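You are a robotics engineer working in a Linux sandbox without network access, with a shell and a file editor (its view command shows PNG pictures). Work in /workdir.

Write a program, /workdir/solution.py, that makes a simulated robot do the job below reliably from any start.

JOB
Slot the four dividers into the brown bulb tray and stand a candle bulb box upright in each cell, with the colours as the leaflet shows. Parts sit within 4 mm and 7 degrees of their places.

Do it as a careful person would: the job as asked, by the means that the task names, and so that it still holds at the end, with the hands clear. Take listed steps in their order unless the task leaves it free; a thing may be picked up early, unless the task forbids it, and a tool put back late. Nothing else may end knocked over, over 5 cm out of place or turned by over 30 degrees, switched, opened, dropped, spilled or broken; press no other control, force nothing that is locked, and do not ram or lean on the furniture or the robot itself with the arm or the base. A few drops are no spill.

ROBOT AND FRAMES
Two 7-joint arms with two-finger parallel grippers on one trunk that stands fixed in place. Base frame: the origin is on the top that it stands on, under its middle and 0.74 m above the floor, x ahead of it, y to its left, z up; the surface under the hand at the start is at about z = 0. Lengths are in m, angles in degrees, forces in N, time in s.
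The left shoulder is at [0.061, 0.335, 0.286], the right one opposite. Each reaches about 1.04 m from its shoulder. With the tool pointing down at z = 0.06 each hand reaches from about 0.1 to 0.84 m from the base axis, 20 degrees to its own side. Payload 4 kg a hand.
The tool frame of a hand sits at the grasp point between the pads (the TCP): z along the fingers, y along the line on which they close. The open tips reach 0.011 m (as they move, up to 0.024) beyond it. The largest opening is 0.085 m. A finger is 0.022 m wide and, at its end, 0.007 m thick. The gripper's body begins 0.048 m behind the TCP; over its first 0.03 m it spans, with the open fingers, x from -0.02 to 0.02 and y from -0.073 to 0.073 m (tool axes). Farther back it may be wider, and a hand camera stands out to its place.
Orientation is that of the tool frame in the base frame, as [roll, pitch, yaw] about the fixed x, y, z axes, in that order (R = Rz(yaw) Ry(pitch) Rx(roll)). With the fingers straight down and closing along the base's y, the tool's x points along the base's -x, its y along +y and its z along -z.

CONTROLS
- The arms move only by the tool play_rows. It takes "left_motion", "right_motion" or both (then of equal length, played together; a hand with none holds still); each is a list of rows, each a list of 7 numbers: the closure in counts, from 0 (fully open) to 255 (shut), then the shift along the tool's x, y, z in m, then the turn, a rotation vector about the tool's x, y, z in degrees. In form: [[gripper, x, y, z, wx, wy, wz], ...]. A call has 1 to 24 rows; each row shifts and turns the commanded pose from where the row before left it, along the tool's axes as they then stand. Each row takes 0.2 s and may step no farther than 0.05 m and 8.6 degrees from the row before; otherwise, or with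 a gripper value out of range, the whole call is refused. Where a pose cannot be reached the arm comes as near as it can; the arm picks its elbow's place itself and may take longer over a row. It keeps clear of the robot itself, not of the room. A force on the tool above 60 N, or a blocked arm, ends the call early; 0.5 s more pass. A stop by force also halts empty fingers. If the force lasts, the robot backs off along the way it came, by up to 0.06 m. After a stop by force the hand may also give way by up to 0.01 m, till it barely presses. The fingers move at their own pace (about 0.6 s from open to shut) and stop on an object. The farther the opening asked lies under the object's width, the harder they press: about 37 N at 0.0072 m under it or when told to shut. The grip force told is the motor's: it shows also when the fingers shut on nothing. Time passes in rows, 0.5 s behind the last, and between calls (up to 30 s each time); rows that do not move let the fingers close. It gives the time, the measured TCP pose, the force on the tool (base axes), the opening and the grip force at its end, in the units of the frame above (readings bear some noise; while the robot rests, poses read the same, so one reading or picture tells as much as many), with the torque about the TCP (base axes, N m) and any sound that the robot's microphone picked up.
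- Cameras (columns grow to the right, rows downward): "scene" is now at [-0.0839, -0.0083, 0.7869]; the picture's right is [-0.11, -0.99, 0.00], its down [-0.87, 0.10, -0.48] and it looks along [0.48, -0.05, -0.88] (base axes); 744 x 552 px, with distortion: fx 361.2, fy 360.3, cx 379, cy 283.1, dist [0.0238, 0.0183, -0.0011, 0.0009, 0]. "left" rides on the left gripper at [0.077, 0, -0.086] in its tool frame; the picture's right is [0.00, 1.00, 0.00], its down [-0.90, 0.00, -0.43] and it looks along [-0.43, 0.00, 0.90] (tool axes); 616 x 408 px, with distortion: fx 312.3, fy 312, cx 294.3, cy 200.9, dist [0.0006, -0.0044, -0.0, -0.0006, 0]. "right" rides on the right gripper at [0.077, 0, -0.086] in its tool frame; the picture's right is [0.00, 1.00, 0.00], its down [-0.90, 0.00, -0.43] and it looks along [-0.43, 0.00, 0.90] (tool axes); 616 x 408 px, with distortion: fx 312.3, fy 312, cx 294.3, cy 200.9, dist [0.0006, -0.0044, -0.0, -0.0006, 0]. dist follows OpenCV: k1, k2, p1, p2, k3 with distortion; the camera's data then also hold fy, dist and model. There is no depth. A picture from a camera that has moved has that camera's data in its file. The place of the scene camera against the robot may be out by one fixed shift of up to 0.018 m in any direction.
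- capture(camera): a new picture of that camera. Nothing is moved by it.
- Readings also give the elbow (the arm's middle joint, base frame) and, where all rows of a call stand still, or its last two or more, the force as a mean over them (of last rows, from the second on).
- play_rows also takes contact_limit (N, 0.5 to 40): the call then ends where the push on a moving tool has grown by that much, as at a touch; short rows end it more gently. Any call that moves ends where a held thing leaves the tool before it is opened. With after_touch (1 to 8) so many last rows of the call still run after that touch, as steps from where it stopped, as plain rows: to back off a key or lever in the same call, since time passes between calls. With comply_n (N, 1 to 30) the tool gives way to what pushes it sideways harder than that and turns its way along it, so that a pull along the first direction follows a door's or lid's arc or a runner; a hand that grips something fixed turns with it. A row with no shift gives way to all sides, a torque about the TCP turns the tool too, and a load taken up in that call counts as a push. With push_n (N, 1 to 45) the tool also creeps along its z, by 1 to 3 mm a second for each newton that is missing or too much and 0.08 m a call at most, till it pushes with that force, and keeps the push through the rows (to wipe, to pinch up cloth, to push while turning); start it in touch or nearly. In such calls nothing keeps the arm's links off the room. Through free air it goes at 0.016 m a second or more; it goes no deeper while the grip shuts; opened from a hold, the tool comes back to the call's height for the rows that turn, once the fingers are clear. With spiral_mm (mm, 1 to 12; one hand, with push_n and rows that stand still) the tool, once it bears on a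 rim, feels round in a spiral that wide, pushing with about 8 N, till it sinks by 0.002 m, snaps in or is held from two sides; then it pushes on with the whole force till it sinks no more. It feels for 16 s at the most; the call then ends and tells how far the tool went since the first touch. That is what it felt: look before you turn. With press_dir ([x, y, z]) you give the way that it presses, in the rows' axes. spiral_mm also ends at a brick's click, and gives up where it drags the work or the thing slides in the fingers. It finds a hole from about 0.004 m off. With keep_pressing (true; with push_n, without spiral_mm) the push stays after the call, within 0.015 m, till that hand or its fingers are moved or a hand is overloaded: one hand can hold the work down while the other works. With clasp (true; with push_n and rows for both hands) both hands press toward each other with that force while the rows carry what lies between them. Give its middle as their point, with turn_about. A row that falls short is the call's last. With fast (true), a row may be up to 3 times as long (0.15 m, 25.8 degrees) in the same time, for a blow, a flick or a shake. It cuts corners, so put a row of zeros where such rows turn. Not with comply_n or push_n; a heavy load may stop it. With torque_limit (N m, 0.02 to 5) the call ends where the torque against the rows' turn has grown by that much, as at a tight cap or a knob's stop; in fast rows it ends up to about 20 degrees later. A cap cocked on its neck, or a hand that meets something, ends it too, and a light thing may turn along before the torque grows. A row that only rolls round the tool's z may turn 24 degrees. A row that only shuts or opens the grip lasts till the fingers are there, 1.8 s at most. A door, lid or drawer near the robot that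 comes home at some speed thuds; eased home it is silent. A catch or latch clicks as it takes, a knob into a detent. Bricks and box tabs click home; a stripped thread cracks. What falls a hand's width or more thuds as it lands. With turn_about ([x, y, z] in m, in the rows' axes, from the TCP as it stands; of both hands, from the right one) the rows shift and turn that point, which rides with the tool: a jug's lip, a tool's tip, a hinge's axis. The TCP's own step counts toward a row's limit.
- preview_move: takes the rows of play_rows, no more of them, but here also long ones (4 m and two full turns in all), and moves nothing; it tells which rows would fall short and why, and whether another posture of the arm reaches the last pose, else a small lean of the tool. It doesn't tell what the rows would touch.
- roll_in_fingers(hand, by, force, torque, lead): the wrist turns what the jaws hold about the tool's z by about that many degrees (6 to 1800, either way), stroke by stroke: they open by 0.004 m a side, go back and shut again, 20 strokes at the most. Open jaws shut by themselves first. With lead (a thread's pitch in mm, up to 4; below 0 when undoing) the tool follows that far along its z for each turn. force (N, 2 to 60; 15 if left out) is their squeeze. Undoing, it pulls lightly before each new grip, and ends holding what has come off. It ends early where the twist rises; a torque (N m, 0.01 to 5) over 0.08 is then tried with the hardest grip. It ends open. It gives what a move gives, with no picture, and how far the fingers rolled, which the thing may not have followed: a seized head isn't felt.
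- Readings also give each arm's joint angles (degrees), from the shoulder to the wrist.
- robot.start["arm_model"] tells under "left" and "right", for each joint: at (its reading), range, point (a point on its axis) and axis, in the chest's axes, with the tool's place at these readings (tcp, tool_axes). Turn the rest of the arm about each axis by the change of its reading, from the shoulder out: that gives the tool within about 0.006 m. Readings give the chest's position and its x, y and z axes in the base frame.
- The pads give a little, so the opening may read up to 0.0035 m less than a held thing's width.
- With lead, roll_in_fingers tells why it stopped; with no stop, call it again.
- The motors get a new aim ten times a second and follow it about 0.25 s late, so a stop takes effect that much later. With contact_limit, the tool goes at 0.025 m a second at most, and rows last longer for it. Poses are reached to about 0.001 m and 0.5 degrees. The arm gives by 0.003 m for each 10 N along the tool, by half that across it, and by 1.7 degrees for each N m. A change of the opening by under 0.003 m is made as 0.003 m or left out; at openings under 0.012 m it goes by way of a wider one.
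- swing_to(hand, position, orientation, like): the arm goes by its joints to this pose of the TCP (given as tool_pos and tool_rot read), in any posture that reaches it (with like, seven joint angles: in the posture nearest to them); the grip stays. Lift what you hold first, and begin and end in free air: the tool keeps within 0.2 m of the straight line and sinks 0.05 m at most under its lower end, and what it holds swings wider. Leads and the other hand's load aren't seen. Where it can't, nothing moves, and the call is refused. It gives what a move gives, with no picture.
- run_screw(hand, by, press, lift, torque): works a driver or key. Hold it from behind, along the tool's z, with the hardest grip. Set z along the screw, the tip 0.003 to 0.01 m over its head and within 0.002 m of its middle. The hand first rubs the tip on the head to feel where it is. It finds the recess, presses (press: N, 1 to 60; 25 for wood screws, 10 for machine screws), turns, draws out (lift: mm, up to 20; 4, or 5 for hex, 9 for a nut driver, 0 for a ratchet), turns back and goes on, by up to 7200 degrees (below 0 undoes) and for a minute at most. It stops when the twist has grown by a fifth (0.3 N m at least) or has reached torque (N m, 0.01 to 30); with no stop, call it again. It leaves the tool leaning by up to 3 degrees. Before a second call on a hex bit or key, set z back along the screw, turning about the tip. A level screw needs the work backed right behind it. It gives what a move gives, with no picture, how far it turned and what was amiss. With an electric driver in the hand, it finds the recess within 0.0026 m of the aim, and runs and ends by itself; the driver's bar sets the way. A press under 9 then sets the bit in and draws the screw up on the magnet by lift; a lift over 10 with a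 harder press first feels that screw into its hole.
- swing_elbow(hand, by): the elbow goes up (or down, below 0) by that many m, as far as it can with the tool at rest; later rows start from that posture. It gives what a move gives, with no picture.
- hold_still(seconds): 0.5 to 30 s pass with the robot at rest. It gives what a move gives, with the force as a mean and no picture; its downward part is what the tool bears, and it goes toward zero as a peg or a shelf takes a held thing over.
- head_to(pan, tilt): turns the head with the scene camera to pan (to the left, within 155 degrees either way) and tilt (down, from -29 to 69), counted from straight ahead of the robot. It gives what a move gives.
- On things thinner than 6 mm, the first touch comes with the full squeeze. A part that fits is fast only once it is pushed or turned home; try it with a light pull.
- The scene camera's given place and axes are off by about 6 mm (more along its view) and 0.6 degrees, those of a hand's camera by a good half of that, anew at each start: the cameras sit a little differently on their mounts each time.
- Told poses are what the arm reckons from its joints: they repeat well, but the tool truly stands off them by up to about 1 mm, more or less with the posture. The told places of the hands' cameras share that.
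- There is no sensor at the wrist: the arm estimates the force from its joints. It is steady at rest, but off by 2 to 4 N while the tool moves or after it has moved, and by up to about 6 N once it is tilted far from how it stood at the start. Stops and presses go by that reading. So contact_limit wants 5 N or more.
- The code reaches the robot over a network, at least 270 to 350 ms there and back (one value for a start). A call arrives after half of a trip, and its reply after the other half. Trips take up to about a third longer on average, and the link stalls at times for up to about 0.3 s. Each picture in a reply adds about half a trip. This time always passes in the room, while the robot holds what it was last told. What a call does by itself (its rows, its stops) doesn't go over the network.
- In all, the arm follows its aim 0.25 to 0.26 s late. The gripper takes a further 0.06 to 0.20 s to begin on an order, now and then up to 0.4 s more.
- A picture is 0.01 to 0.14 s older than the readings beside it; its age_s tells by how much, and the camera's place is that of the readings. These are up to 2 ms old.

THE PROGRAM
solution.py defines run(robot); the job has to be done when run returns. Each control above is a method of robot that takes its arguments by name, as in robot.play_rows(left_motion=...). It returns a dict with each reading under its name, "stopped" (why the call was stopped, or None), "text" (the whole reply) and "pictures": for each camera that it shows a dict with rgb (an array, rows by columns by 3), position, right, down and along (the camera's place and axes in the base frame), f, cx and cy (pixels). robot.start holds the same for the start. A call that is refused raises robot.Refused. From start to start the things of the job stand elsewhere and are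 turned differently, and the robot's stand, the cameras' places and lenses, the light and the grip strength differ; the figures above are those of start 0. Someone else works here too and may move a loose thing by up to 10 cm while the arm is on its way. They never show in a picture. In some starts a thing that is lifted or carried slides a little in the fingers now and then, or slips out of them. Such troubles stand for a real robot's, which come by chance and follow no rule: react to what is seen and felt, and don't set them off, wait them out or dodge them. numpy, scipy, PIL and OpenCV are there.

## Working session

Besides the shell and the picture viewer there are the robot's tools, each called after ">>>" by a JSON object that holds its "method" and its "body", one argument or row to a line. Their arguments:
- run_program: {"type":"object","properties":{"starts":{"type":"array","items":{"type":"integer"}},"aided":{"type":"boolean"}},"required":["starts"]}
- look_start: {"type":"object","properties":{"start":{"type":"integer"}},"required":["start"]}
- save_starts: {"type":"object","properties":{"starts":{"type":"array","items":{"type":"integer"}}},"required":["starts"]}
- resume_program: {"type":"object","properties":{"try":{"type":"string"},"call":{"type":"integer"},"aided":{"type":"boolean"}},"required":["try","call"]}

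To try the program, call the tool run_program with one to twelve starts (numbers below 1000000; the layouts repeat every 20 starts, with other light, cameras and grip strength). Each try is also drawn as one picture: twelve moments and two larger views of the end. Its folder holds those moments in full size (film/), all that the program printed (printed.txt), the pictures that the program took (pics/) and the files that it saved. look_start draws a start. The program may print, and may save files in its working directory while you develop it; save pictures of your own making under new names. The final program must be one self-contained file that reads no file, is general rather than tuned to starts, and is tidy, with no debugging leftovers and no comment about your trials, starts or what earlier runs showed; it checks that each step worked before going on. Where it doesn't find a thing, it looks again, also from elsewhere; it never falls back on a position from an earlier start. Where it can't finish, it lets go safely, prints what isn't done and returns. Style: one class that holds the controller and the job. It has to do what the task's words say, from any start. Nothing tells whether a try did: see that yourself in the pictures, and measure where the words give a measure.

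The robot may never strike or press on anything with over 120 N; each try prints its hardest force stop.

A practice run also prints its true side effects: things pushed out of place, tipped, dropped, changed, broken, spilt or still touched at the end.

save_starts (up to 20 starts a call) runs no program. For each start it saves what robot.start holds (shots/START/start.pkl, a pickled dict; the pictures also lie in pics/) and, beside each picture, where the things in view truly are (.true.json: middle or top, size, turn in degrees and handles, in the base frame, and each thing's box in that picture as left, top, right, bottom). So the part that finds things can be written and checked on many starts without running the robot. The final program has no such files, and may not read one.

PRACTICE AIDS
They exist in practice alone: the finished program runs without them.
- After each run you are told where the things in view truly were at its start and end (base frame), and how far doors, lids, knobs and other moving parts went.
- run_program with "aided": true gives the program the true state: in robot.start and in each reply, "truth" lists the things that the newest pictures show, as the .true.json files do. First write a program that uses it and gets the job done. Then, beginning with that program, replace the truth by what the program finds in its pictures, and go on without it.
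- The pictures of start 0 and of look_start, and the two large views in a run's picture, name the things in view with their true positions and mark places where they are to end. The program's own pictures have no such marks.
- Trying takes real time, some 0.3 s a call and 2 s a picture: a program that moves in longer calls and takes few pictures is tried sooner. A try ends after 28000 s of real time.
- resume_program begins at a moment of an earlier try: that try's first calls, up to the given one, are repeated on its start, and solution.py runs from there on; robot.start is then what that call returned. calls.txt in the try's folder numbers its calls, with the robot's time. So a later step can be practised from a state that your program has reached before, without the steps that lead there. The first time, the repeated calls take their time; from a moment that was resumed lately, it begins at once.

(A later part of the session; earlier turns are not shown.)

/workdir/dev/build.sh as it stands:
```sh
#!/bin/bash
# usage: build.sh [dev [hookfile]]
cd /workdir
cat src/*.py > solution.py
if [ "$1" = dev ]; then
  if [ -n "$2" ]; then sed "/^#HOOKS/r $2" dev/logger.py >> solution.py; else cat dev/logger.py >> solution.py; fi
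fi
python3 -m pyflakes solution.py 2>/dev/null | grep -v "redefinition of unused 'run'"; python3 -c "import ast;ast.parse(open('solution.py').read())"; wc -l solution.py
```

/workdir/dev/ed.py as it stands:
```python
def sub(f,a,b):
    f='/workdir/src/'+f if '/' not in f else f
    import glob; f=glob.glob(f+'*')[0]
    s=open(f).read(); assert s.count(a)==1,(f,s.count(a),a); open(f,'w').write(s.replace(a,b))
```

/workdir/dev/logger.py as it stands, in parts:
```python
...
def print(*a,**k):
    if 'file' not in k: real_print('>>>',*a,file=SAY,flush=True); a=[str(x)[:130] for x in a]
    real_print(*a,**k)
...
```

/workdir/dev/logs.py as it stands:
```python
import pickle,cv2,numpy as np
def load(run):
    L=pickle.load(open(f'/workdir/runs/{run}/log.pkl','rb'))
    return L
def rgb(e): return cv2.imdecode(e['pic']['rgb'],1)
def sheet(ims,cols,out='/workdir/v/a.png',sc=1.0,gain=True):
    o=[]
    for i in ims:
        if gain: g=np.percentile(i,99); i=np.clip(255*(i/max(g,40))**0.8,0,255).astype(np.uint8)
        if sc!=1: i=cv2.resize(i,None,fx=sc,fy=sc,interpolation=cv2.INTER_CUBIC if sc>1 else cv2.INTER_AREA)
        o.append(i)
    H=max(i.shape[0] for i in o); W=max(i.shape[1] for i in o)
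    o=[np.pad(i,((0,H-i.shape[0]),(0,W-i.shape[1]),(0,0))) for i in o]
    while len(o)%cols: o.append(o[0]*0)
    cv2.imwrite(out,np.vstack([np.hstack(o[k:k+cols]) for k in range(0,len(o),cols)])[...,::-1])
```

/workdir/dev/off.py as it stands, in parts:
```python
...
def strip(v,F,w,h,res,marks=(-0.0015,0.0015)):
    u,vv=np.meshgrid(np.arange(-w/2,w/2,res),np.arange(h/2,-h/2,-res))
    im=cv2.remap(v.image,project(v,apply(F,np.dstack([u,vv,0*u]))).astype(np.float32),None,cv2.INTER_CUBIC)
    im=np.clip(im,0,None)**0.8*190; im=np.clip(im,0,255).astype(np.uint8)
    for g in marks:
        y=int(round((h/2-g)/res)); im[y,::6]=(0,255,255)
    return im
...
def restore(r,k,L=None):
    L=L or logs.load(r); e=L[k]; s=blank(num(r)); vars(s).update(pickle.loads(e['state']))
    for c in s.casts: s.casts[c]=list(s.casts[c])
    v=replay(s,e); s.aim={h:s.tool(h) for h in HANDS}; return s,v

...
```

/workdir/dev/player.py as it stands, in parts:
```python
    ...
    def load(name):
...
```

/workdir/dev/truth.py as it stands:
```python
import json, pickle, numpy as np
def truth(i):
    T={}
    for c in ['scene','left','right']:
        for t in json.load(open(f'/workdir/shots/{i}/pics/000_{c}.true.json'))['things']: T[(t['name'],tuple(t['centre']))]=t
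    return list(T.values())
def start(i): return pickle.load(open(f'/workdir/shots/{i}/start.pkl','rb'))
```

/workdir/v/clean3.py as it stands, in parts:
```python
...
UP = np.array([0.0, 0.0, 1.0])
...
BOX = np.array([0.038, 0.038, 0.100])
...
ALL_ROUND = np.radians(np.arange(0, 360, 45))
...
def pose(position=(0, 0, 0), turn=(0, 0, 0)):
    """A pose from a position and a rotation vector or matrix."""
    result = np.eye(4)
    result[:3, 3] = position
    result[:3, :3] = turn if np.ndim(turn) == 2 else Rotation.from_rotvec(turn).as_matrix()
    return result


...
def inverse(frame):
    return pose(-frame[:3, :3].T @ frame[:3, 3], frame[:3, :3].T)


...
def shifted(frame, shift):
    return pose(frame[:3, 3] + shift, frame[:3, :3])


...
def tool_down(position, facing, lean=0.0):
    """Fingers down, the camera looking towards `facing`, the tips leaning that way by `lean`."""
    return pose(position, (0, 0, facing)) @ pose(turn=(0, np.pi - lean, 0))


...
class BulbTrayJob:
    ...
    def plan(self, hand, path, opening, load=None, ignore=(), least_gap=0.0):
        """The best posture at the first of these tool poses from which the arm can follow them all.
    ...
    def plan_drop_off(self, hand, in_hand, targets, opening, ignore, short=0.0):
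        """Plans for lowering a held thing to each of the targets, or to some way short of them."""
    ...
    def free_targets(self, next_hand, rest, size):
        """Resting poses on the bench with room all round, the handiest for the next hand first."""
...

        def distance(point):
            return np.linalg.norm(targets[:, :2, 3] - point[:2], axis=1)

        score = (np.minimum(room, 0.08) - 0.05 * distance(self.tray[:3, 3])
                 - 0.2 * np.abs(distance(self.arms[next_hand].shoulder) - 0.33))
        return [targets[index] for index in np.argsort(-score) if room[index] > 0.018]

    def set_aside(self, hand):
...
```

>>> {"method": "run_program", "body": {
  "starts": [130,131,132,133,134,135,136,137,138,139]
}}

```text
start 130: the program ran to its end; ended at 669 s after 288 calls; force stops 0; side effects: none; picture: runs/033_start130/film.png
truly, at the start (base frame, m): long divider middle [0.318, 0.326, 0.039], turned -108.0 degrees; short divider middle [0.204, 0.363, 0.039], turned -108.0 degrees; short divider middle [0.242, 0.351, 0.039], turned -108.0 degrees; short divider middle [0.28, 0.339, 0.039], turned -108.0 degrees; green candle bulb box middle [0.389, -0.259, 0.05], turned -29.0 degrees; blue candle bulb box middle [0.085, -0.079, 0.05], turned 89.0 degrees; blue candle bulb box middle [0.122, 0.02, 0.05], turned 14.0 degrees; orange candle bulb box middle [0.401, -0.109, 0.05], turned -140.0 degrees; orange candle bulb box middle [0.242, -0.256, 0.05], turned -3.0 degrees; blue candle bulb box middle [0.455, -0.255, 0.05], turned 102.0 degrees; blue candle bulb box middle [0.319, -0.189, 0.05], turned 67.0 degrees; green candle bulb box middle [0.218, -0.001, 0.05], turned -94.0 degrees; bulb tray leaflet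 middle [0.561, 0.155, 0.133], turned -91.0 degrees; brown bulb tray middle [0.34, 0.095, 0.04], turned -90.0 degrees; divider rack middle [0.261, 0.345, 0.013], turned -108.0 degrees; grip shell middle [0.465, 0.574, 0.009], turned 0.0 degrees
truly, at the end (base frame, m): long divider middle [0.34, 0.095, 0.042], turned -90.0 degrees; short divider middle [0.34, 0.051, 0.042], turned -180.0 degrees; short divider middle [0.34, 0.139, 0.042], turned 180.0 degrees; short divider middle [0.339, 0.095, 0.042], turned -179.0 degrees; green candle bulb box middle [0.361, 0.16, 0.063], turned 0.0 degrees; blue candle bulb box middle [0.318, 0.072, 0.063], turned 90.0 degrees; blue candle bulb box middle [0.318, 0.116, 0.063], turned 0.0 degrees; orange candle bulb box middle [0.361, 0.029, 0.063], turned -90.0 degrees; orange candle bulb box middle [0.318, 0.16, 0.063], turned 1.0 degrees; blue candle bulb box middle [0.361, 0.074, 0.063], turned -180.0 degrees; blue candle bulb box middle [0.361, 0.117, 0.063], turned 180.0 degrees; green candle bulb box middle [0.319, 0.028, 0.063], turned -90.0 degrees; divider rack middle [0.261, 0.345, 0.013], turned -108.0 degrees; blue tape roll middle [0.262, 0.585, 0.024], turned -90.0 degrees; black thumb nut middle [0.357, 0.581, 0.008], turned -90.0 degrees; bulb tray leaflet middle [0.561, 0.155, 0.133], turned -91.0 degrees
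Done: the dividers and the boxes are in the tray.

start 131: the program ran to its end; ended at 636 s after 286 calls; force stops 0; side effects: none; picture: runs/033_start131/film.png
truly, at the start (base frame, m): long divider middle [0.341, 0.297, 0.039], turned -74.0 degrees; short divider middle [0.226, 0.263, 0.039], turned -74.0 degrees; short divider middle [0.264, 0.274, 0.039], turned -74.0 degrees; short divider middle [0.303, 0.286, 0.039], turned -74.0 degrees; green candle bulb box middle [0.41, -0.188, 0.05], turned -84.0 degrees; blue candle bulb box middle [0.486, -0.283, 0.05], turned -172.0 degrees; blue candle bulb box middle [0.309, -0.293, 0.05], turned 178.0 degrees; orange candle bulb box middle [0.102, -0.249, 0.05], turned 16.0 degrees; orange candle bulb box middle [0.178, 0.052, 0.05], turned 133.0 degrees; blue candle bulb box middle [0.304, -0.38, 0.05], turned 26.0 degrees; blue candle bulb box middle [0.184, -0.073, 0.05], turned -6.0 degrees; green candle bulb box middle [0.246, -0.483, 0.05], turned 7.0 degrees; bulb tray leaflet middle [0.566, -0.02, 0.133], turned -85.0 degrees; brown bulb tray middle [0.34, -0.005, 0.04], turned -90.0 degrees; divider rack middle [0.283, 0.28, 0.013], turned -74.0 degrees
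truly, at the end (base frame, m): long divider middle [0.34, -0.004, 0.042], turned -90.0 degrees; short divider middle [0.339, -0.048, 0.042], turned -1.0 degrees; short divider middle [0.339, 0.039, 0.042], turned 0.0 degrees; short divider middle [0.339, -0.005, 0.042], turned 180.0 degrees; green candle bulb box middle [0.361, 0.062, 0.063], turned -90.0 degrees; blue candle bulb box middle [0.318, -0.026, 0.063], turned -89.0 degrees; blue candle bulb box middle [0.361, 0.017, 0.063], turned 180.0 degrees; orange candle bulb box middle [0.317, 0.062, 0.063], turned 90.0 degrees; orange candle bulb box middle [0.36, -0.07, 0.063], turned 90.0 degrees; blue candle bulb box middle [0.318, 0.017, 0.063], turned 90.0 degrees; blue candle bulb box middle [0.36, -0.027, 0.063], turned -90.0 degrees; green candle bulb box middle [0.318, -0.07, 0.063], turned -180.0 degrees; blue tape roll middle [0.262, 0.485, 0.024], turned -90.0 degrees; divider rack middle [0.284, 0.28, 0.013], turned -74.0 degrees; black thumb nut middle [0.357, 0.481, 0.008], turned -90.0 degrees; grip shell middle [0.465, 0.474, 0.009], turned 0.0 degrees
Done: the dividers and the boxes are in the tray.

start 132: the program ran to its end; ended at 887 s after 396 calls; force stops 0; side effects: none; picture: runs/033_start132/film.png
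truly, at the start (base frame, m): long divider middle [0.288, 0.235, 0.039], turned -127.0 degrees; short divider middle [0.191, 0.307, 0.039], turned -127.0 degrees; short divider middle [0.223, 0.283, 0.039], turned -127.0 degrees; short divider middle [0.256, 0.259, 0.039], turned -127.0 degrees; green candle bulb box middle [-0.03, -0.27, 0.05], turned -173.0 degrees; blue candle bulb box middle [0.236, -0.221, 0.05], turned 10.0 degrees; blue candle bulb box middle [0.252, -0.14, 0.05], turned -144.0 degrees; orange candle bulb box middle [0.359, -0.07, 0.05], turned -160.0 degrees; orange candle bulb box middle [0.154, -0.222, 0.05], turned 115.0 degrees; blue candle bulb box middle [0.354, -0.23, 0.05], turned 38.0 degrees; blue candle bulb box middle [0.179, -0.128, 0.05], turned 27.0 degrees; green candle bulb box middle [0.224, -0.349, 0.05], turned -61.0 degrees; bulb tray leaflet middle [0.511, 0.082, 0.133], turned -92.0 degrees; brown bulb tray middle [0.24, 0.045, 0.04], turned -90.0 degrees; divider rack middle [0.239, 0.271, 0.013], turned -127.0 degrees; grip shell middle [0.365, 0.524, 0.009], turned 0.0 degrees
truly, at the end (base frame, m): long divider middle [0.24, 0.046, 0.042], turned -90.0 degrees; short divider middle [0.24, 0.002, 0.042], turned 180.0 degrees; short divider middle [0.24, 0.089, 0.042], turned 180.0 degrees; short divider middle [0.239, 0.045, 0.042], turned -180.0 degrees; green candle bulb box middle [0.218, -0.02, 0.063], turned 90.0 degrees; blue candle bulb box middle [0.219, 0.024, 0.063], turned 0.0 degrees; blue candle bulb box middle [0.261, 0.068, 0.063], turned 180.0 degrees; orange candle bulb box middle [0.26, -0.02, 0.063], turned 180.0 degrees; orange candle bulb box middle [0.219, 0.112, 0.063], turned 90.0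 degrees; blue candle bulb box middle [0.261, 0.023, 0.063], turned 0.0 degrees; blue candle bulb box middle [0.219, 0.067, 0.063], turned 90.0 degrees; green candle bulb box middle [0.261, 0.11, 0.063], turned -1.0 degrees; divider rack middle [0.239, 0.271, 0.013], turned -127.0 degrees; grip shell middle [0.365, 0.524, 0.009], turned 0.0 degrees; black thumb nut middle [0.257, 0.531, 0.008], turned -90.0 degrees; blue tape roll middle [0.162, 0.535, 0.024], turned -90.0 degrees
Trying again: no green box can be taken from above
Done: the dividers and the boxes are in the tray.

start 133: the program ran to its end; ended at 793 s after 349 calls; force stops 0; side effects: none; picture: runs/033_start133/film.png
truly, at the start (base frame, m): long divider middle [0.286, 0.082, 0.039], turned -80.0 degrees; short divider middle [0.168, 0.063, 0.039], turned -80.0 degrees; short divider middle [0.208, 0.069, 0.039], turned -80.0 degrees; short divider middle [0.247, 0.076, 0.039], turned -80.0 degrees; green candle bulb box middle [0.266, -0.591, 0.05], turned 61.0 degrees; blue candle bulb box middle [0.316, -0.399, 0.05], turned -175.0 degrees; orange candle bulb box middle [0.165, -0.39, 0.05], turned -81.0 degrees; orange candle bulb box middle [0.327, -0.51, 0.05], turned -114.0 degrees; blue candle bulb box middle [0.427, -0.392, 0.05], turned 45.0 degrees; blue candle bulb box middle [0.166, -0.3, 0.05], turned -70.0 degrees; green candle bulb box middle [0.235, -0.211, 0.05], turned -106.0 degrees; bulb tray leaflet middle [0.602, -0.209, 0.133], turned -90.0 degrees; brown bulb tray middle [0.34, -0.205, 0.04], turned -90.0 degrees; divider rack middle [0.227, 0.072, 0.013], turned -80.0 degrees
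truly, at the end (base frame, m): long divider middle [0.34, -0.205, 0.042], turned 90.0 degrees; short divider middle [0.34, -0.161, 0.042], turned 0.0 degrees; short divider middle [0.34, -0.249, 0.042], turned -180.0 degrees; short divider middle [0.34, -0.206, 0.042], turned 0.0 degrees; green candle bulb box middle [0.361, -0.14, 0.063], turned 90.0 degrees; blue candle bulb box middle [0.319, -0.183, 0.063], turned 0.0 degrees; blue candle bulb box middle [0.362, -0.183, 0.063], turned 180.0 degrees; orange candle bulb box middle [0.319, -0.139, 0.063], turned 90.0 degrees; orange candle bulb box middle [0.36, -0.272, 0.063], turned -90.0 degrees; blue candle bulb box middle [0.36, -0.227, 0.063], turned 90.0 degrees; blue candle bulb box middle [0.318, -0.227, 0.063], turned -89.0 degrees; green candle bulb box middle [0.318, -0.272, 0.063], turned -90.0 degrees; brown bulb tray middle [0.339, -0.205, 0.04], turned -90.0 degrees; black thumb nut middle [0.357, 0.348, 0.008], turned -90.0 degrees; brake nut middle [0.355, 0.415, 0.008], turned -90.0 degrees; blue tape roll middle [0.262, 0.285, 0.024], turned -90.0 degrees
Done: the dividers and the boxes are in the tray.

start 134: the program ran to its end; ended at 671 s after 304 calls; force stops 0; side effects: none; picture: runs/033_start134/film.png
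truly, at the start (base frame, m): long divider middle [0.3, 0.242, 0.039], turned -82.0 degrees; short divider middle [0.181, 0.226, 0.039], turned -82.0 degrees; short divider middle [0.221, 0.231, 0.039], turned -82.0 degrees; short divider middle [0.261, 0.237, 0.039], turned -82.0 degrees; green candle bulb box middle [0.267, -0.281, 0.05], turned 156.0 degrees; blue candle bulb box middle [0.428, -0.205, 0.05], turned -110.0 degrees; blue candle bulb box middle [0.17, 0.095, 0.05], turned -30.0 degrees; orange candle bulb box middle [0.164, -0.115, 0.05], turned 156.0 degrees; orange candle bulb box middle [0.205, -0.39, 0.05], turned 124.0 degrees; blue candle bulb box middle [0.213, -0.193, 0.05], turned 10.0 degrees; blue candle bulb box middle [0.591, -0.319, 0.05], turned -1.0 degrees; green candle bulb box middle [0.462, -0.072, 0.05], turned 172.0 degrees; bulb tray leaflet middle [0.622, -0.016, 0.133], turned -91.0 degrees; brown bulb tray middle [0.34, -0.005, 0.04], turned -90.0 degrees; grip shell middle [0.465, 0.474, 0.009], turned 0.0 degrees; black thumb nut middle [0.357, 0.481, 0.008], turned -90.0 degrees
truly, at the end (base frame, m): long divider middle [0.34, -0.005, 0.042], turned -90.0 degrees; short divider middle [0.34, -0.049, 0.042], turned -179.0 degrees; short divider middle [0.339, 0.039, 0.042], turned 0.0 degrees; short divider middle [0.34, -0.005, 0.042], turned -179.0 degrees; green candle bulb box middle [0.319, -0.071, 0.063], turned -179.0 degrees; blue candle bulb box middle [0.36, -0.027, 0.063], turned -90.0 degrees; blue candle bulb box middle [0.361, 0.017, 0.063], turned -90.0 degrees; orange candle bulb box middle [0.361, -0.071, 0.063], turned 90.0 degrees; orange candle bulb box middle [0.318, 0.06, 0.063], turned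 179.0 degrees; blue candle bulb box middle [0.319, -0.027, 0.063], turned -1.0 degrees; blue candle bulb box middle [0.319, 0.017, 0.063], turned 90.0 degrees; green candle bulb box middle [0.361, 0.061, 0.063], turned -90.0 degrees; blue tape roll middle [0.262, 0.485, 0.024], turned -90.0 degrees; black thumb nut middle [0.357, 0.481, 0.008], turned -90.0 degrees; divider rack middle [0.241, 0.234, 0.013], turned -82.0 degrees; grip shell middle [0.465, 0.474, 0.009], turned 0.0 degrees
Done: the dividers and the boxes are in the tray.

start 135: the program ran to its end; ended at 670 s after 297 calls; force stops 0; side effects: none; picture: runs/033_start135/film.png
truly, at the start (base frame, m): long divider middle [0.494, 0.216, 0.039], turned -79.0 degrees; short divider middle [0.377, 0.192, 0.039], turned -79.0 degrees; short divider middle [0.416, 0.2, 0.039], turned -79.0 degrees; short divider middle [0.455, 0.208, 0.039], turned -79.0 degrees; green candle bulb box middle [0.304, -0.236, 0.05], turned 137.0 degrees; blue candle bulb box middle [0.326, -0.485, 0.05], turned -46.0 degrees; blue candle bulb box middle [0.361, -0.306, 0.05], turned -140.0 degrees; orange candle bulb box middle [0.221, 0.008, 0.05], turned 35.0 degrees; orange candle bulb box middle [0.151, -0.257, 0.05], turned 119.0 degrees; blue candle bulb box middle [0.412, -0.4, 0.05], turned -105.0 degrees; blue candle bulb box middle [0.382, -0.235, 0.05], turned -13.0 degrees; green candle bulb box middle [0.194, -0.362, 0.05], turned -27.0 degrees; divider rack middle [0.435, 0.204, 0.013], turned -79.0 degrees; brown bulb tray middle [0.34, -0.055, 0.04], turned -90.0 degrees; bulb tray leaflet middle [0.603, -0.118, 0.133], turned -87.0 degrees; grip shell middle [0.465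, 0.424, 0.009], turned 0.0 degrees
truly, at the end (base frame, m): long divider middle [0.339, -0.055, 0.042], turned -90.0 degrees; short divider middle [0.339, -0.099, 0.042], turned 180.0 degrees; short divider middle [0.339, -0.012, 0.042], turned 180.0 degrees; short divider middle [0.339, -0.056, 0.042], turned 180.0 degrees; green candle bulb box middle [0.36, 0.01, 0.063], turned 90.0 degrees; blue candle bulb box middle [0.36, -0.033, 0.063], turned 0.0 degrees; blue candle bulb box middle [0.317, -0.078, 0.063], turned -90.0 degrees; orange candle bulb box middle [0.36, -0.121, 0.063], turned 1.0 degrees; orange candle bulb box middle [0.319, 0.011, 0.063], turned 90.0 degrees; blue candle bulb box middle [0.36, -0.078, 0.063], turned 0.0 degrees; blue candle bulb box middle [0.317, -0.035, 0.063], turned 90.0 degrees; green candle bulb box middle [0.318, -0.121, 0.063], turned 1.0 degrees; blue tape roll middle [0.262, 0.435, 0.024], turned -90.0 degrees; black thumb nut middle [0.357, 0.431, 0.008], turned -90.0 degrees; black thumb nut middle [0.357, 0.498, 0.008], turned -90.0 degrees; grip shell middle [0.465, 0.424, 0.009], turned 0.0 degrees
Done: the dividers and the boxes are in the tray.

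start 136: the program ran to its end; ended at 650 s after 292 calls; force stops 0; side effects: none; picture: runs/033_start136/film.png
truly, at the start (base frame, m): long divider middle [0.349, 0.294, 0.039], turned -62.0 degrees; short divider middle [0.243, 0.237, 0.039], turned -62.0 degrees; short divider middle [0.279, 0.256, 0.039], turned -62.0 degrees; short divider middle [0.314, 0.275, 0.039], turned -62.0 degrees; green candle bulb box middle [0.337, -0.183, 0.05], turned 93.0 degrees; blue candle bulb box middle [0.249, 0.143, 0.05], turned -32.0 degrees; blue candle bulb box middle [0.207, 0.001, 0.05], turned -118.0 degrees; orange candle bulb box middle [0.353, -0.296, 0.05], turned -11.0 degrees; orange candle bulb box middle [0.461, -0.283, 0.05], turned 105.0 degrees; blue candle bulb box middle [0.471, -0.411, 0.05], turned -120.0 degrees; blue candle bulb box middle [0.242, -0.402, 0.05], turned 7.0 degrees; green candle bulb box middle [0.133, -0.227, 0.05], turned -101.0 degrees; bulb tray leaflet middle [0.562, 0.01, 0.133], turned -86.0 degrees; divider rack middle [0.296, 0.265, 0.013], turned -62.0 degrees; grip shell middle [0.465, 0.474, 0.009], turned 0.0 degrees; brown bulb tray middle [0.34, -0.005, 0.04], turned -90.0 degrees
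truly, at the end (base frame, m): long divider middle [0.34, -0.006, 0.042], turned -90.0 degrees; short divider middle [0.34, -0.049, 0.042], turned 1.0 degrees; short divider middle [0.34, 0.038, 0.042], turned 1.0 degrees; short divider middle [0.34, -0.005, 0.042], turned -180.0 degrees; green candle bulb box middle [0.36, 0.061, 0.063], turned 90.0 degrees; blue candle bulb box middle [0.36, -0.026, 0.063], turned -90.0 degrees; blue candle bulb box middle [0.361, 0.017, 0.063], turned 180.0 degrees; orange candle bulb box middle [0.317, 0.059, 0.063], turned 0.0 degrees; orange candle bulb box middle [0.36, -0.07, 0.063], turned -180.0 degrees; blue candle bulb box middle [0.318, 0.017, 0.063], turned -90.0 degrees; blue candle bulb box middle [0.319, -0.027, 0.063], turned 0.0 degrees; green candle bulb box middle [0.318, -0.071, 0.063], turned -180.0 degrees; blue tape roll middle [0.262, 0.485, 0.024], turned -90.0 degrees; black thumb nut middle [0.357, 0.481, 0.008], turned -90.0 degrees; divider rack middle [0.296, 0.265, 0.013], turned -62.0 degrees; grip shell middle [0.465, 0.474, 0.009], turned 0.0 degrees
Done: the dividers and the boxes are in the tray.

start 137: the program ran to its end; ended at 724 s after 320 calls; force stops 0; side effects: none; picture: runs/033_start137/film.png
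truly, at the start (base frame, m): long divider middle [0.42, 0.186, 0.039], turned -76.0 degrees; short divider middle [0.304, 0.157, 0.039], turned -76.0 degrees; short divider middle [0.343, 0.166, 0.039], turned -76.0 degrees; short divider middle [0.381, 0.176, 0.039], turned -76.0 degrees; green candle bulb box middle [0.376, -0.473, 0.05], turned -136.0 degrees; blue candle bulb box middle [0.139, -0.391, 0.05], turned 21.0 degrees; blue candle bulb box middle [0.269, -0.279, 0.05], turned 99.0 degrees; orange candle bulb box middle [0.367, -0.266, 0.05], turned -17.0 degrees; orange candle bulb box middle [0.128, -0.158, 0.05], turned -166.0 degrees; blue candle bulb box middle [0.591, -0.351, 0.05], turned 19.0 degrees; blue candle bulb box middle [0.455, -0.074, 0.05], turned -104.0 degrees; green candle bulb box middle [0.421, -0.396, 0.05], turned 178.0 degrees; divider rack middle [0.362, 0.171, 0.013], turned -76.0 degrees; bulb tray leaflet middle [0.602, -0.087, 0.133], turned -91.0 degrees; brown bulb tray middle [0.34, -0.105, 0.04], turned -90.0 degrees; grip shell middle [0.465, 0.374, 0.009], turned 0.0 degrees
truly, at the end (base frame, m): long divider middle [0.339, -0.105, 0.042], turned -90.0 degrees; short divider middle [0.34, -0.105, 0.042], turned -180.0 degrees; short divider middle [0.34, -0.149, 0.042], turned 180.0 degrees; short divider middle [0.34, -0.06, 0.042], turned -179.0 degrees; green candle bulb box middle [0.318, -0.17, 0.063], turned 0.0 degrees; blue candle bulb box middle [0.318, -0.128, 0.063], turned 89.0 degrees; blue candle bulb box middle [0.362, -0.082, 0.063], turned -180.0 degrees; orange candle bulb box middle [0.36, -0.17, 0.063], turned 0.0 degrees; orange candle bulb box middle [0.319, -0.039, 0.063], turned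 -180.0 degrees; blue candle bulb box middle [0.317, -0.083, 0.063], turned 90.0 degrees; blue candle bulb box middle [0.36, -0.127, 0.063], turned -180.0 degrees; green candle bulb box middle [0.361, -0.039, 0.063], turned -180.0 degrees; blue tape roll middle [0.262, 0.385, 0.024], turned -90.0 degrees; black thumb nut middle [0.357, 0.381, 0.008], turned -90.0 degrees; black thumb nut middle [0.357, 0.448, 0.008], turned -90.0 degrees; grip shell middle [0.465, 0.374, 0.009], turned 0.0 degrees
Done: the dividers and the boxes are in the tray.

start 138: the program ran to its end; ended at 714 s after 314 calls; force stops 0; side effects: none; picture: runs/033_start138/film.png
truly, at the start (base frame, m): long divider middle [0.353, 0.243, 0.039], turned -118.0 degrees; short divider middle [0.247, 0.299, 0.039], turned -118.0 degrees; short divider middle [0.283, 0.28, 0.039], turned -118.0 degrees; short divider middle [0.318, 0.261, 0.039], turned -118.0 degrees; green candle bulb box middle [0.582, -0.18, 0.05], turned 92.0 degrees; blue candle bulb box middle [0.174, -0.309, 0.05], turned -68.0 degrees; blue candle bulb box middle [0.396, -0.231, 0.05], turned -92.0 degrees; orange candle bulb box middle [0.397, -0.329, 0.05], turned 11.0 degrees; orange candle bulb box middle [0.175, -0.43, 0.05], turned -3.0 degrees; blue candle bulb box middle [0.3, -0.161, 0.05], turned 53.0 degrees; blue candle bulb box middle [0.181, -0.03, 0.05], turned 165.0 degrees; green candle bulb box middle [0.385, -0.456, 0.05], turned 177.0 degrees; bulb tray leaflet middle [0.556, 0.088, 0.133], turned -94.0 degrees; divider rack middle [0.3, 0.271, 0.013], turned -118.0 degrees; brown bulb tray middle [0.34, -0.005, 0.04], turned -90.0 degrees
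truly, at the end (base frame, m): long divider middle [0.339, -0.006, 0.042], turned -90.0 degrees; short divider middle [0.339, -0.049, 0.042], turned 180.0 degrees; short divider middle [0.339, 0.038, 0.042], turned -179.0 degrees; short divider middle [0.339, -0.005, 0.042], turned 180.0 degrees; green candle bulb box middle [0.318, -0.071, 0.063], turned -180.0 degrees; blue candle bulb box middle [0.317, -0.028, 0.063], turned 0.0 degrees; blue candle bulb box middle [0.36, -0.026, 0.063], turned 0.0 degrees; orange candle bulb box middle [0.36, -0.07, 0.063], turned 90.0 degrees; orange candle bulb box middle [0.317, 0.061, 0.063], turned 90.0 degrees; blue candle bulb box middle [0.318, 0.016, 0.063], turned 0.0 degrees; blue candle bulb box middle [0.36, 0.016, 0.063], turned 180.0 degrees; green candle bulb box middle [0.361, 0.06, 0.063], turned -90.0 degrees; blue tape roll middle [0.262, 0.485, 0.024], turned -90.0 degrees; divider rack middle [0.3, 0.271, 0.013], turned -118.0 degrees; black thumb nut middle [0.357, 0.481, 0.008], turned -90.0 degrees; grip shell middle [0.465, 0.474, 0.009], turned 0.0 degrees
Done: the dividers and the boxes are in the tray.

start 139: the program ran to its end; ended at 689 s after 302 calls; force stops 0; side effects: none; picture: runs/033_start139/film.png
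truly, at the start (base frame, m): long divider middle [0.296, 0.215, 0.039], turned -83.0 degrees; short divider middle [0.177, 0.2, 0.039], turned -83.0 degrees; short divider middle [0.216, 0.205, 0.039], turned -83.0 degrees; short divider middle [0.256, 0.21, 0.039], turned -83.0 degrees; green candle bulb box middle [0.555, -0.364, 0.05], turned 93.0 degrees; blue candle bulb box middle [0.063, -0.184, 0.05], turned 159.0 degrees; blue candle bulb box middle [0.231, 0.071, 0.05], turned 32.0 degrees; orange candle bulb box middle [0.369, -0.214, 0.05], turned 176.0 degrees; orange candle bulb box middle [0.479, -0.301, 0.05], turned -141.0 degrees; blue candle bulb box middle [0.455, -0.081, 0.05], turned 161.0 degrees; blue candle bulb box middle [0.217, -0.097, 0.05], turned -73.0 degrees; green candle bulb box middle [0.226, -0.214, 0.05], turned 10.0 degrees; bulb tray leaflet middle [0.607, 0.012, 0.133], turned -90.0 degrees; brown bulb tray middle [0.34, -0.005, 0.04], turned -90.0 degrees; grip shell middle [0.465, 0.474, 0.009], turned 0.0 degrees; black thumb nut middle [0.357, 0.481, 0.008], turned -90.0 degrees
truly, at the end (base frame, m): long divider middle [0.339, -0.005, 0.042], turned -90.0 degrees; short divider middle [0.339, -0.048, 0.042], turned 0.0 degrees; short divider middle [0.339, 0.038, 0.042], turned 0.0 degrees; short divider middle [0.339, -0.005, 0.042], turned 180.0 degrees; green candle bulb box middle [0.361, 0.061, 0.063], turned 90.0 degrees; blue candle bulb box middle [0.319, -0.026, 0.063], turned -89.0 degrees; blue candle bulb box middle [0.318, 0.017, 0.063], turned 0.0 degrees; orange candle bulb box middle [0.36, -0.071, 0.063], turned -179.0 degrees; orange candle bulb box middle [0.318, 0.061, 0.063], turned -91.0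 degrees; blue candle bulb box middle [0.36, -0.026, 0.063], turned 90.0 degrees; blue candle bulb box middle [0.36, 0.017, 0.063], turned -90.0 degrees; green candle bulb box middle [0.318, -0.071, 0.063], turned 1.0 degrees; blue tape roll middle [0.262, 0.485, 0.024], turned -90.0 degrees; black thumb nut middle [0.357, 0.481, 0.008], turned -90.0 degrees; grip shell middle [0.465, 0.474, 0.009], turned 0.0 degrees; black thumb nut middle [0.357, 0.548, 0.008], turned -90.0 degrees
Done: the dividers and the boxes are in the tray.
```

```bash
cd /workdir; cmp solution.py v/clean3.py && echo "solution = clean3"; ls runs/033_start132/pics/*.png | xargs -n1 basename 2>/dev/null | sed 's/.png//' | tr '\n' ' '; echo; python3 - <<'E'
import json,glob,numpy as np
from scipy.spatial.transform import Rotation as R
M=np.eye(4); M[:3,3]=(0.077,0,-0.086); M[:3,:3]=R.from_euler('xyz',(-25.5,0,90),degrees=True).as_matrix()
for f in sorted(glob.glob('runs/033_start132/pics/*_[lr]*.json'))[-42:-12]:
    j=json.load(open(f)); C=np.eye(4); C[:3,3]=j['position']; C[:3,:3]=np.array([j['right'],j['down'],j['along']]).T; T=C@np.linalg.inv(M)
    print(f[-14:-5].strip('/'),T[:3,3].round(2),'lean %.0f'%np.degrees(np.arccos(min(1,-T[2,2]))),end=' | ')
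E
```

```text
solution = clean3
000_left 000_right 000_scene 009_scene 013_right 015_right 018_right 021_right 024_right 026_right 030_right 038_left 041_left 046_left 048_left 051_left 053_left 057_left 061_scene 063_left 066_left 070_left 073_left 079_left 087_left 091_left 096_left 098_left 104_left 113_left 116_left 121_left 131_left 133_left 140_left 148_left 150_left 156_right 158_right 164_right 172_right 175_right 177_right 184_right 192_right 195_right 197_right 204_right 212_right 215_right 217_right 226_right 234_right 236_right 241_right 249_right 251_right 256_right 268_scene 275_right 277_right 285_right 292_right 294_right 302_right 309_right 316_right 318_right 328_right 335_right 337_right 345_right 352_right 355_right 357_right 363_right 370_right 373_right 375_right 381_right 388_right 390_right 397_right 405_right 408_right 410_right 415_right 423_right 425_right 432_right 439_right 442_right 444_right 
217_right [ 0.23 -0.35  0.14] lean 24 | 226_right [-0.01 -0.14  0.21] lean 24 | 234_right [-0.   -0.14  0.19] lean 24 | 236_right [-0.01 -0.14  0.14] lean 24 | 241_right [-0.   -0.14  0.21] lean 24 | 249_right [-0.01 -0.14  0.19] lean 24 | 251_right [-0.01 -0.14  0.14] lean 24 | 256_right [-0.01 -0.14  0.21] lean 24 | 275_right [-0.   -0.14  0.2 ] lean 12 | 277_right [-0.   -0.14  0.14] lean 12 | 285_right [ 0.36 -0.36  0.21] lean 12 | 292_right [ 0.36 -0.36  0.2 ] lean 1 | 294_right [ 0.36 -0.36  0.14] lean 0 | 302_right [0.26 0.11 0.22] lean 0 | 309_right [0.26 0.11 0.18] lean 1 | 316_right [-0.08 -0.28  0.21] lean 32 | 318_right [-0.06 -0.27  0.15] lean 32 | 328_right [ 0.36 -0.33  0.21] lean 32 | 335_right [ 0.36 -0.34  0.2 ] lean 0 | 337_right [ 0.36 -0.34  0.14] lean 0 | 345_right [ 0.22 -0.02  0.22] lean 0 | 352_right [ 0.22 -0.02  0.18] lean 0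 | 355_right [ 0.18 -0.13  0.2 ] lean 0 | 357_right [ 0.18 -0.13  0.14] lean 0 | 363_right [0.22 0.07 0.22] lean 0 | 370_right [0.22 0.07 0.18] lean 1 | 373_right [ 0.24 -0.22  0.21] lean 12 | 375_right [ 0.24 -0.22  0.15] lean 12 | 381_right [ 0.38 -0.34  0.22] lean 12 | 388_right [ 0.38 -0.34  0.21] lean 0 | 
```

```bash
cd /workdir; dev/build.sh dev
```

```text
1863 solution.py
```

>>> {"method": "run_program", "body": {
  "starts": [132],
  "aided": true
}}

```text
start 132: the program ran to its end; ended at 772 s after 339 calls; force stops 0; side effects: none; picture: runs/034_start132/film.png
truly, at the start (base frame, m): long divider middle [0.288, 0.235, 0.039], turned -127.0 degrees; short divider middle [0.191, 0.307, 0.039], turned -127.0 degrees; short divider middle [0.223, 0.283, 0.039], turned -127.0 degrees; short divider middle [0.256, 0.259, 0.039], turned -127.0 degrees; green candle bulb box middle [-0.03, -0.27, 0.05], turned -173.0 degrees; blue candle bulb box middle [0.236, -0.221, 0.05], turned 10.0 degrees; blue candle bulb box middle [0.252, -0.14, 0.05], turned -144.0 degrees; orange candle bulb box middle [0.359, -0.07, 0.05], turned -160.0 degrees; orange candle bulb box middle [0.154, -0.222, 0.05], turned 115.0 degrees; blue candle bulb box middle [0.354, -0.23, 0.05], turned 38.0 degrees; blue candle bulb box middle [0.179, -0.128, 0.05], turned 27.0 degrees; green candle bulb box middle [0.224, -0.349, 0.05], turned -61.0 degrees; bulb tray leaflet middle [0.511, 0.082, 0.133], turned -92.0 degrees; brown bulb tray middle [0.24, 0.045, 0.04], turned -90.0 degrees; divider rack middle [0.239, 0.271, 0.013], turned -127.0 degrees; grip shell middle [0.365, 0.524, 0.009], turned 0.0 degrees
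truly, at the end (base frame, m): long divider middle [0.24, 0.045, 0.042], turned -90.0 degrees; short divider middle [0.239, 0.0, 0.042], turned -180.0 degrees; short divider middle [0.239, 0.088, 0.042], turned -180.0 degrees; short divider middle [0.239, 0.044, 0.042], turned 180.0 degrees; green candle bulb box middle [0.218, -0.022, 0.063], turned 90.0 degrees; blue candle bulb box middle [0.219, 0.023, 0.063], turned 0.0 degrees; blue candle bulb box middle [0.261, 0.067, 0.063], turned 180.0 degrees; orange candle bulb box middle [0.26, -0.022, 0.063], turned -180.0 degrees; orange candle bulb box middle [0.218, 0.111, 0.063], turned -179.0 degrees; blue candle bulb box middle [0.26, 0.022, 0.063], turned 0.0 degrees; blue candle bulb box middle [0.218, 0.067, 0.063], turned 90.0 degrees; green candle bulb box middle [0.26, 0.11, 0.063], turned 0.0 degrees; divider rack middle [0.239, 0.271, 0.013], turned -127.0 degrees; grip shell middle [0.365, 0.524, 0.009], turned 0.0 degrees; black thumb nut middle [0.257, 0.531, 0.008], turned -90.0 degrees; blue tape roll middle [0.162, 0.535, 0.024], turned -90.0 degrees
Done: the dividers and the boxes are in the tray.
cpu 40 pictures 80 clock 771.4
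```

```bash
cd /workdir; dev/build.sh; cmp solution.py v/clean3.py && echo restored; grep -E "pick right|>>>" runs/034_start132/say.txt | cut -c1-75
```

```text
1784 solution.py
restored
 302.9  pick right orange [ 0.36 -0.07] lean 0 gap 0.044 [-0.4 -0.4  0. ] y
 339.5  pick right blue [ 0.35 -0.23] lean 0 gap 0.051 [-1.   0.2  0. ] yaw
 380.8  pick right blue [ 0.25 -0.14] lean 0 gap 0.017 [-0.3  0.8  0. ] yaw
 427.9  pick right green [ 0.22 -0.35] lean 12 gap 0.050 [-0.  -0.2  0. ] y
 456.6  pick right green [ 0.38 -0.44] lean 0 gap 0.030 [-0.3  0.4  0. ] ya
 509.3  pick right green [-0.03 -0.27] lean 32 gap 0.024 [-0.5 -0.4  0.3] y
 549.9  pick right green [ 0.38 -0.4 ] lean 0 gap 0.056 [-0.4  0.4 -0. ] ya
 592.4  pick right blue [ 0.18 -0.13] lean 0 gap 0.042 [-0.4  0.6 -0. ] yaw
 632.1  pick right blue [ 0.24 -0.22] lean 12 gap 0.052 [-0.3 -0.1  0.1] ya
 660.3  pick right blue [ 0.38 -0.38] lean 0 gap 0.076 [-0.3 -0.4  0. ] yaw
 701.5  pick right orange [ 0.15 -0.22] lean 24 gap 0.043 [-0.7  0.2  0.3] 
 730.0  pick right orange [ 0.38 -0.36] lean 0 gap 0.084 [-0.9  0.1  0. ] y
>>> Done: the dividers and the boxes are in the tray.
>>> cpu 40 pictures 80 clock 771.4
```

```bash
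cd /workdir; cat > /tmp/t6.py <<'E'
exec(open('/workdir/dev/off.py').read())
import time
r='034_start132'; L=logs.load(r)
k=[k for k,e in enumerate(L) if e['tag'].startswith('set_aside')][0]
s,v=restore(r,k,L); load=s.load['right']; rest=pose((0,0,0.05))
T=s.free_targets('right',rest,BOX); print(len(T),[tuple(t[:2,3].round(2).tolist()) for t in T[:80:8]])
def above(t): return any(s.plan('right',[shifted(t@tool_down((0,0,0.046),f),0.1*UP),t@tool_down((0,0,0.046),f)],0.056) for f in ALL_ROUND[::2])
for lean in (12,24,32,40,52,65,-24,-40):
    g=tool_down((0,0,BOX[2]/2+0.012-0.028),0,np.radians(lean))@pose((0,0,-0.0118)); t0=time.time()
    R=list(itertools.islice(((i,t) for i,t in enumerate(T[:1500]) if s.plan_drop_off('right',inverse(g),[t],0.035,[],0)),8))
    P=s.plan_drop_off('right',inverse(g),[t for _,t in R],0.035,[],0)
    print(lean,[(i,*t[:2,3].round(2).tolist(),'ok' if above(t) else 'LEAN',round(float(p.cost),1)) for (i,t),p in zip(R,P)],'%.1fs'%(time.time()-t0))
E
python3 /tmp/t6.py
```

```text
2266 [(0.38, -0.44), (0.06, 0.14), (0.36, -0.44), (0.38, -0.42), (0.02, -0.14), (0.38, -0.38), (0.38, -0.4), (0.04, 0.16), (0.4, -0.38), (0.02, 0.16)]
12 [(0, 0.38, -0.44, 'ok', 0.1), (1, 0.38, -0.44, 'ok', 0.4), (2, 0.38, -0.44, 'ok', 0.6), (4, 0.38, -0.44, 'ok', 0.1), (6, 0.38, -0.44, 'ok', 0.0), (9, 0.06, 0.14, 'ok', 0.8), (11, 0.06, 0.14, 'ok', 0.2), (13, 0.38, -0.42, 'ok', 0.1)] 0.8s
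24 [(0, 0.38, -0.44, 'ok', 0.0), (1, 0.38, -0.44, 'ok', 0.4), (6, 0.38, -0.44, 'ok', 0.0), (9, 0.06, 0.14, 'ok', 2.3), (11, 0.06, 0.14, 'ok', 0.2), (14, 0.38, -0.42, 'ok', 0.0), (19, 0.04, 0.14, 'ok', 0.2), (22, 0.38, -0.42, 'ok', 0.1)] 0.8s
32 [(0, 0.38, -0.44, 'ok', 0.0), (1, 0.38, -0.44, 'ok', 0.4), (6, 0.38, -0.44, 'ok', 0.0), (11, 0.06, 0.14, 'ok', 0.2), (14, 0.38, -0.42, 'ok', 0.0), (19, 0.04, 0.14, 'ok', 0.1), (20, 0.04, 0.14, 'ok', 1.5), (22, 0.38, -0.42, 'ok', 0.1)] 0.8s
40 [(0, 0.38, -0.44, 'ok', 0.0), (1, 0.38, -0.44, 'ok', 0.4), (6, 0.38, -0.44, 'ok', 0.0), (9, 0.06, 0.14, 'ok', 1.0), (11, 0.06, 0.14, 'ok', 0.4), (14, 0.38, -0.42, 'ok', 0.0), (19, 0.04, 0.14, 'ok', 0.3), (20, 0.04, 0.14, 'ok', 0.7)] 0.8s
52 [(0, 0.38, -0.44, 'ok', 0.1), (1, 0.38, -0.44, 'ok', 0.5), (6, 0.38, -0.44, 'ok', 0.0), (9, 0.06, 0.14, 'ok', 0.6), (14, 0.38, -0.42, 'ok', 0.0), (19, 0.04, 0.14, 'ok', 1.6), (20, 0.04, 0.14, 'ok', 0.6), (22, 0.38, -0.42, 'ok', 0.1)] 0.8s
65 [(0, 0.38, -0.44, 'ok', 0.2), (6, 0.38, -0.44, 'ok', 0.2), (9, 0.06, 0.14, 'ok', 0.5), (14, 0.38, -0.42, 'ok', 0.4), (20, 0.04, 0.14, 'ok', 0.5), (25, 0.38, -0.42, 'ok', 0.2), (26, 0.02, 0.14, 'ok', 0.5), (30, 0.36, -0.44, 'ok', 0.2)] 0.8s
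-24 [(2, 0.38, -0.44, 'ok', 0.8), (3, 0.38, -0.44, 'ok', 0.3), (7, 0.38, -0.44, 'ok', 0.3), (9, 0.06, 0.14, 'ok', 0.1), (11, 0.06, 0.14, 'ok', 2.4), (15, 0.38, -0.42, 'ok', 0.3), (20, 0.04, 0.14, 'ok', 0.1), (23, 0.38, -0.42, 'ok', 0.2)] 0.8s
-40 [(2, 0.38, -0.44, 'ok', 0.8), (3, 0.38, -0.44, 'ok', 0.3), (7, 0.38, -0.44, 'ok', 0.3), (9, 0.06, 0.14, 'ok', 0.1), (11, 0.06, 0.14, 'ok', 1.0), (15, 0.38, -0.42, 'ok', 0.3), (19, 0.04, 0.14, 'ok', 0.7), (20, 0.04, 0.14, 'ok', 0.1)] 0.8s
```

```bash
cd /workdir; cat > /tmp/t7.py <<'E'
exec(open('/workdir/dev/off.py').read())
r='034_start132'; L=logs.load(r)
k=[k for k,e in enumerate(L) if e['tag'].startswith('set_aside')][0]
s,v=restore(r,k,L); s.boxes=[]; s.unseen*=0; rest=pose((0,0,0.05))
T=s.free_targets('right',rest,BOX)
def above(t): return any(s.plan('right',[shifted(t@tool_down((0,0,0.046-0.012),f),0.1*UP),t@tool_down((0,0,0.046-0.012),f)@pose((0,0,-0.0118))],0.056) for f in ALL_ROUND[::2])
G={}
for t in T:
    p=tuple(np.round(t[:2,3]/0.02).astype(int))
    if p[0]%2==0 and p[1]%2==0 and p not in G: G[p]=above(t)
sh=s.arms['right'].shoulder
for x in range(24,-8,-2):
    print('%5.2f'%(x*.02),''.join(' ' if (x,y) not in G else ('.' if G[x,y] else '#') if np.hypot(x*.02-sh[0],y*.02-sh[1])>.25 else ('o' if G[x,y] else 'x') for y in range(18,-32,-2)))
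E
python3 /tmp/t7.py; grep -n "0.33))" src/*.py
```

```text
 0.48                          
 0.44              ........#   
 0.40  ##.         ........#   
 0.36  #  .................#   
 0.32             .........#   
 0.28             ...oooooo#   
 0.24             .ooxxxxxxx   
 0.20             .oxxxxxxxx   
 0.16     .       oxxxxxxxxx   
 0.12    #........oxxx   xxx   
 0.08    ##...###.xxxx    xx   
 0.04    ##..#   #xxxx    xx   
 0.00    ##..#   #oxxx   xxx   
-0.04  ###...#   #oxxxxxxxxx   
-0.08                          
-0.12                          
src/45_find.py:119:                self.note_boxes(self.look_at("right", BENCH[best] + 0.05 * UP, 0.33))
src/50_handle.py:105:                 - 0.2 * np.abs(distance(self.arms[next_hand].shoulder) - 0.33))
```

```bash
cd /workdir; cat > /tmp/e.py <<'E'
exec(open('/workdir/dev/ed.py').read())
sub('50','''
        def distance(point):
            return np.linalg.norm(targets[:, :2, 3] - point[:2], axis=1)

        score = (np.minimum(room, 0.08) - 0.05 * distance(self.tray[:3, 3])
                 - 0.2 * np.abs(distance(self.arms[next_hand].shoulder) - 0.33))
''','''        from_tray, reach = (np.linalg.norm(targets[:, :2, 3] - point[:2], axis=1)
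                            for point in (self.tray[:3, 3], self.arms[next_hand].shoulder))
        # Close to its shoulder a hand cannot point straight down, so those spots come last.
        score = np.minimum(room, 0.08) - 0.05 * from_tray - 0.2 * np.abs(reach - 0.33) - (reach < 0.25)
''')
E
python3 /tmp/e.py; dev/build.sh; diff v/clean3.py solution.py; cp solution.py v/clean4.py; rm -rf src_v6; cp -r src src_v6; awk 'length>120' solution.py | wc -l; python3 /tmp/t6.py | cut -c1-170 | head -4
```

```text
1782 solution.py
1296,1301c1296,1299
< 
<         def distance(point):
<             return np.linalg.norm(targets[:, :2, 3] - point[:2], axis=1)
< 
<         score = (np.minimum(room, 0.08) - 0.05 * distance(self.tray[:3, 3])
<                  - 0.2 * np.abs(distance(self.arms[next_hand].shoulder) - 0.33))
---
>         from_tray, reach = (np.linalg.norm(targets[:, :2, 3] - point[:2], axis=1)
>                             for point in (self.tray[:3, 3], self.arms[next_hand].shoulder))
>         # Close to its shoulder a hand cannot point straight down, so those spots come last.
>         score = np.minimum(room, 0.08) - 0.05 * from_tray - 0.2 * np.abs(reach - 0.33) - (reach < 0.25)
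0
2266 [(0.38, -0.44), (0.06, 0.14), (0.36, -0.44), (0.38, -0.42), (0.0, 0.14), (0.06, 0.16), (0.04, 0.14), (0.04, 0.16), (0.02, 0.16), (0.06, 0.14)]
12 [(0, 0.38, -0.44, 'ok', 0.6), (2, 0.38, -0.44, 'ok', 0.1), (3, 0.38, -0.44, 'ok', 0.4), (5, 0.38, -0.44, 'ok', 0.1), (7, 0.38, -0.44, 'ok', 0.0), (8, 0.06, 0.14, 'ok',
24 [(2, 0.38, -0.44, 'ok', 0.0), (3, 0.38, -0.44, 'ok', 0.4), (7, 0.38, -0.44, 'ok', 0.0), (8, 0.06, 0.14, 'ok', 0.2), (10, 0.06, 0.14, 'ok', 2.3), (12, 0.38, -0.42, 'ok'
32 [(2, 0.38, -0.44, 'ok', 0.0), (3, 0.38, -0.44, 'ok', 0.4), (7, 0.38, -0.44, 'ok', 0.0), (8, 0.06, 0.14, 'ok', 0.2), (12, 0.38, -0.42, 'ok', 0.0), (20, 0.04, 0.14, 'ok'
```

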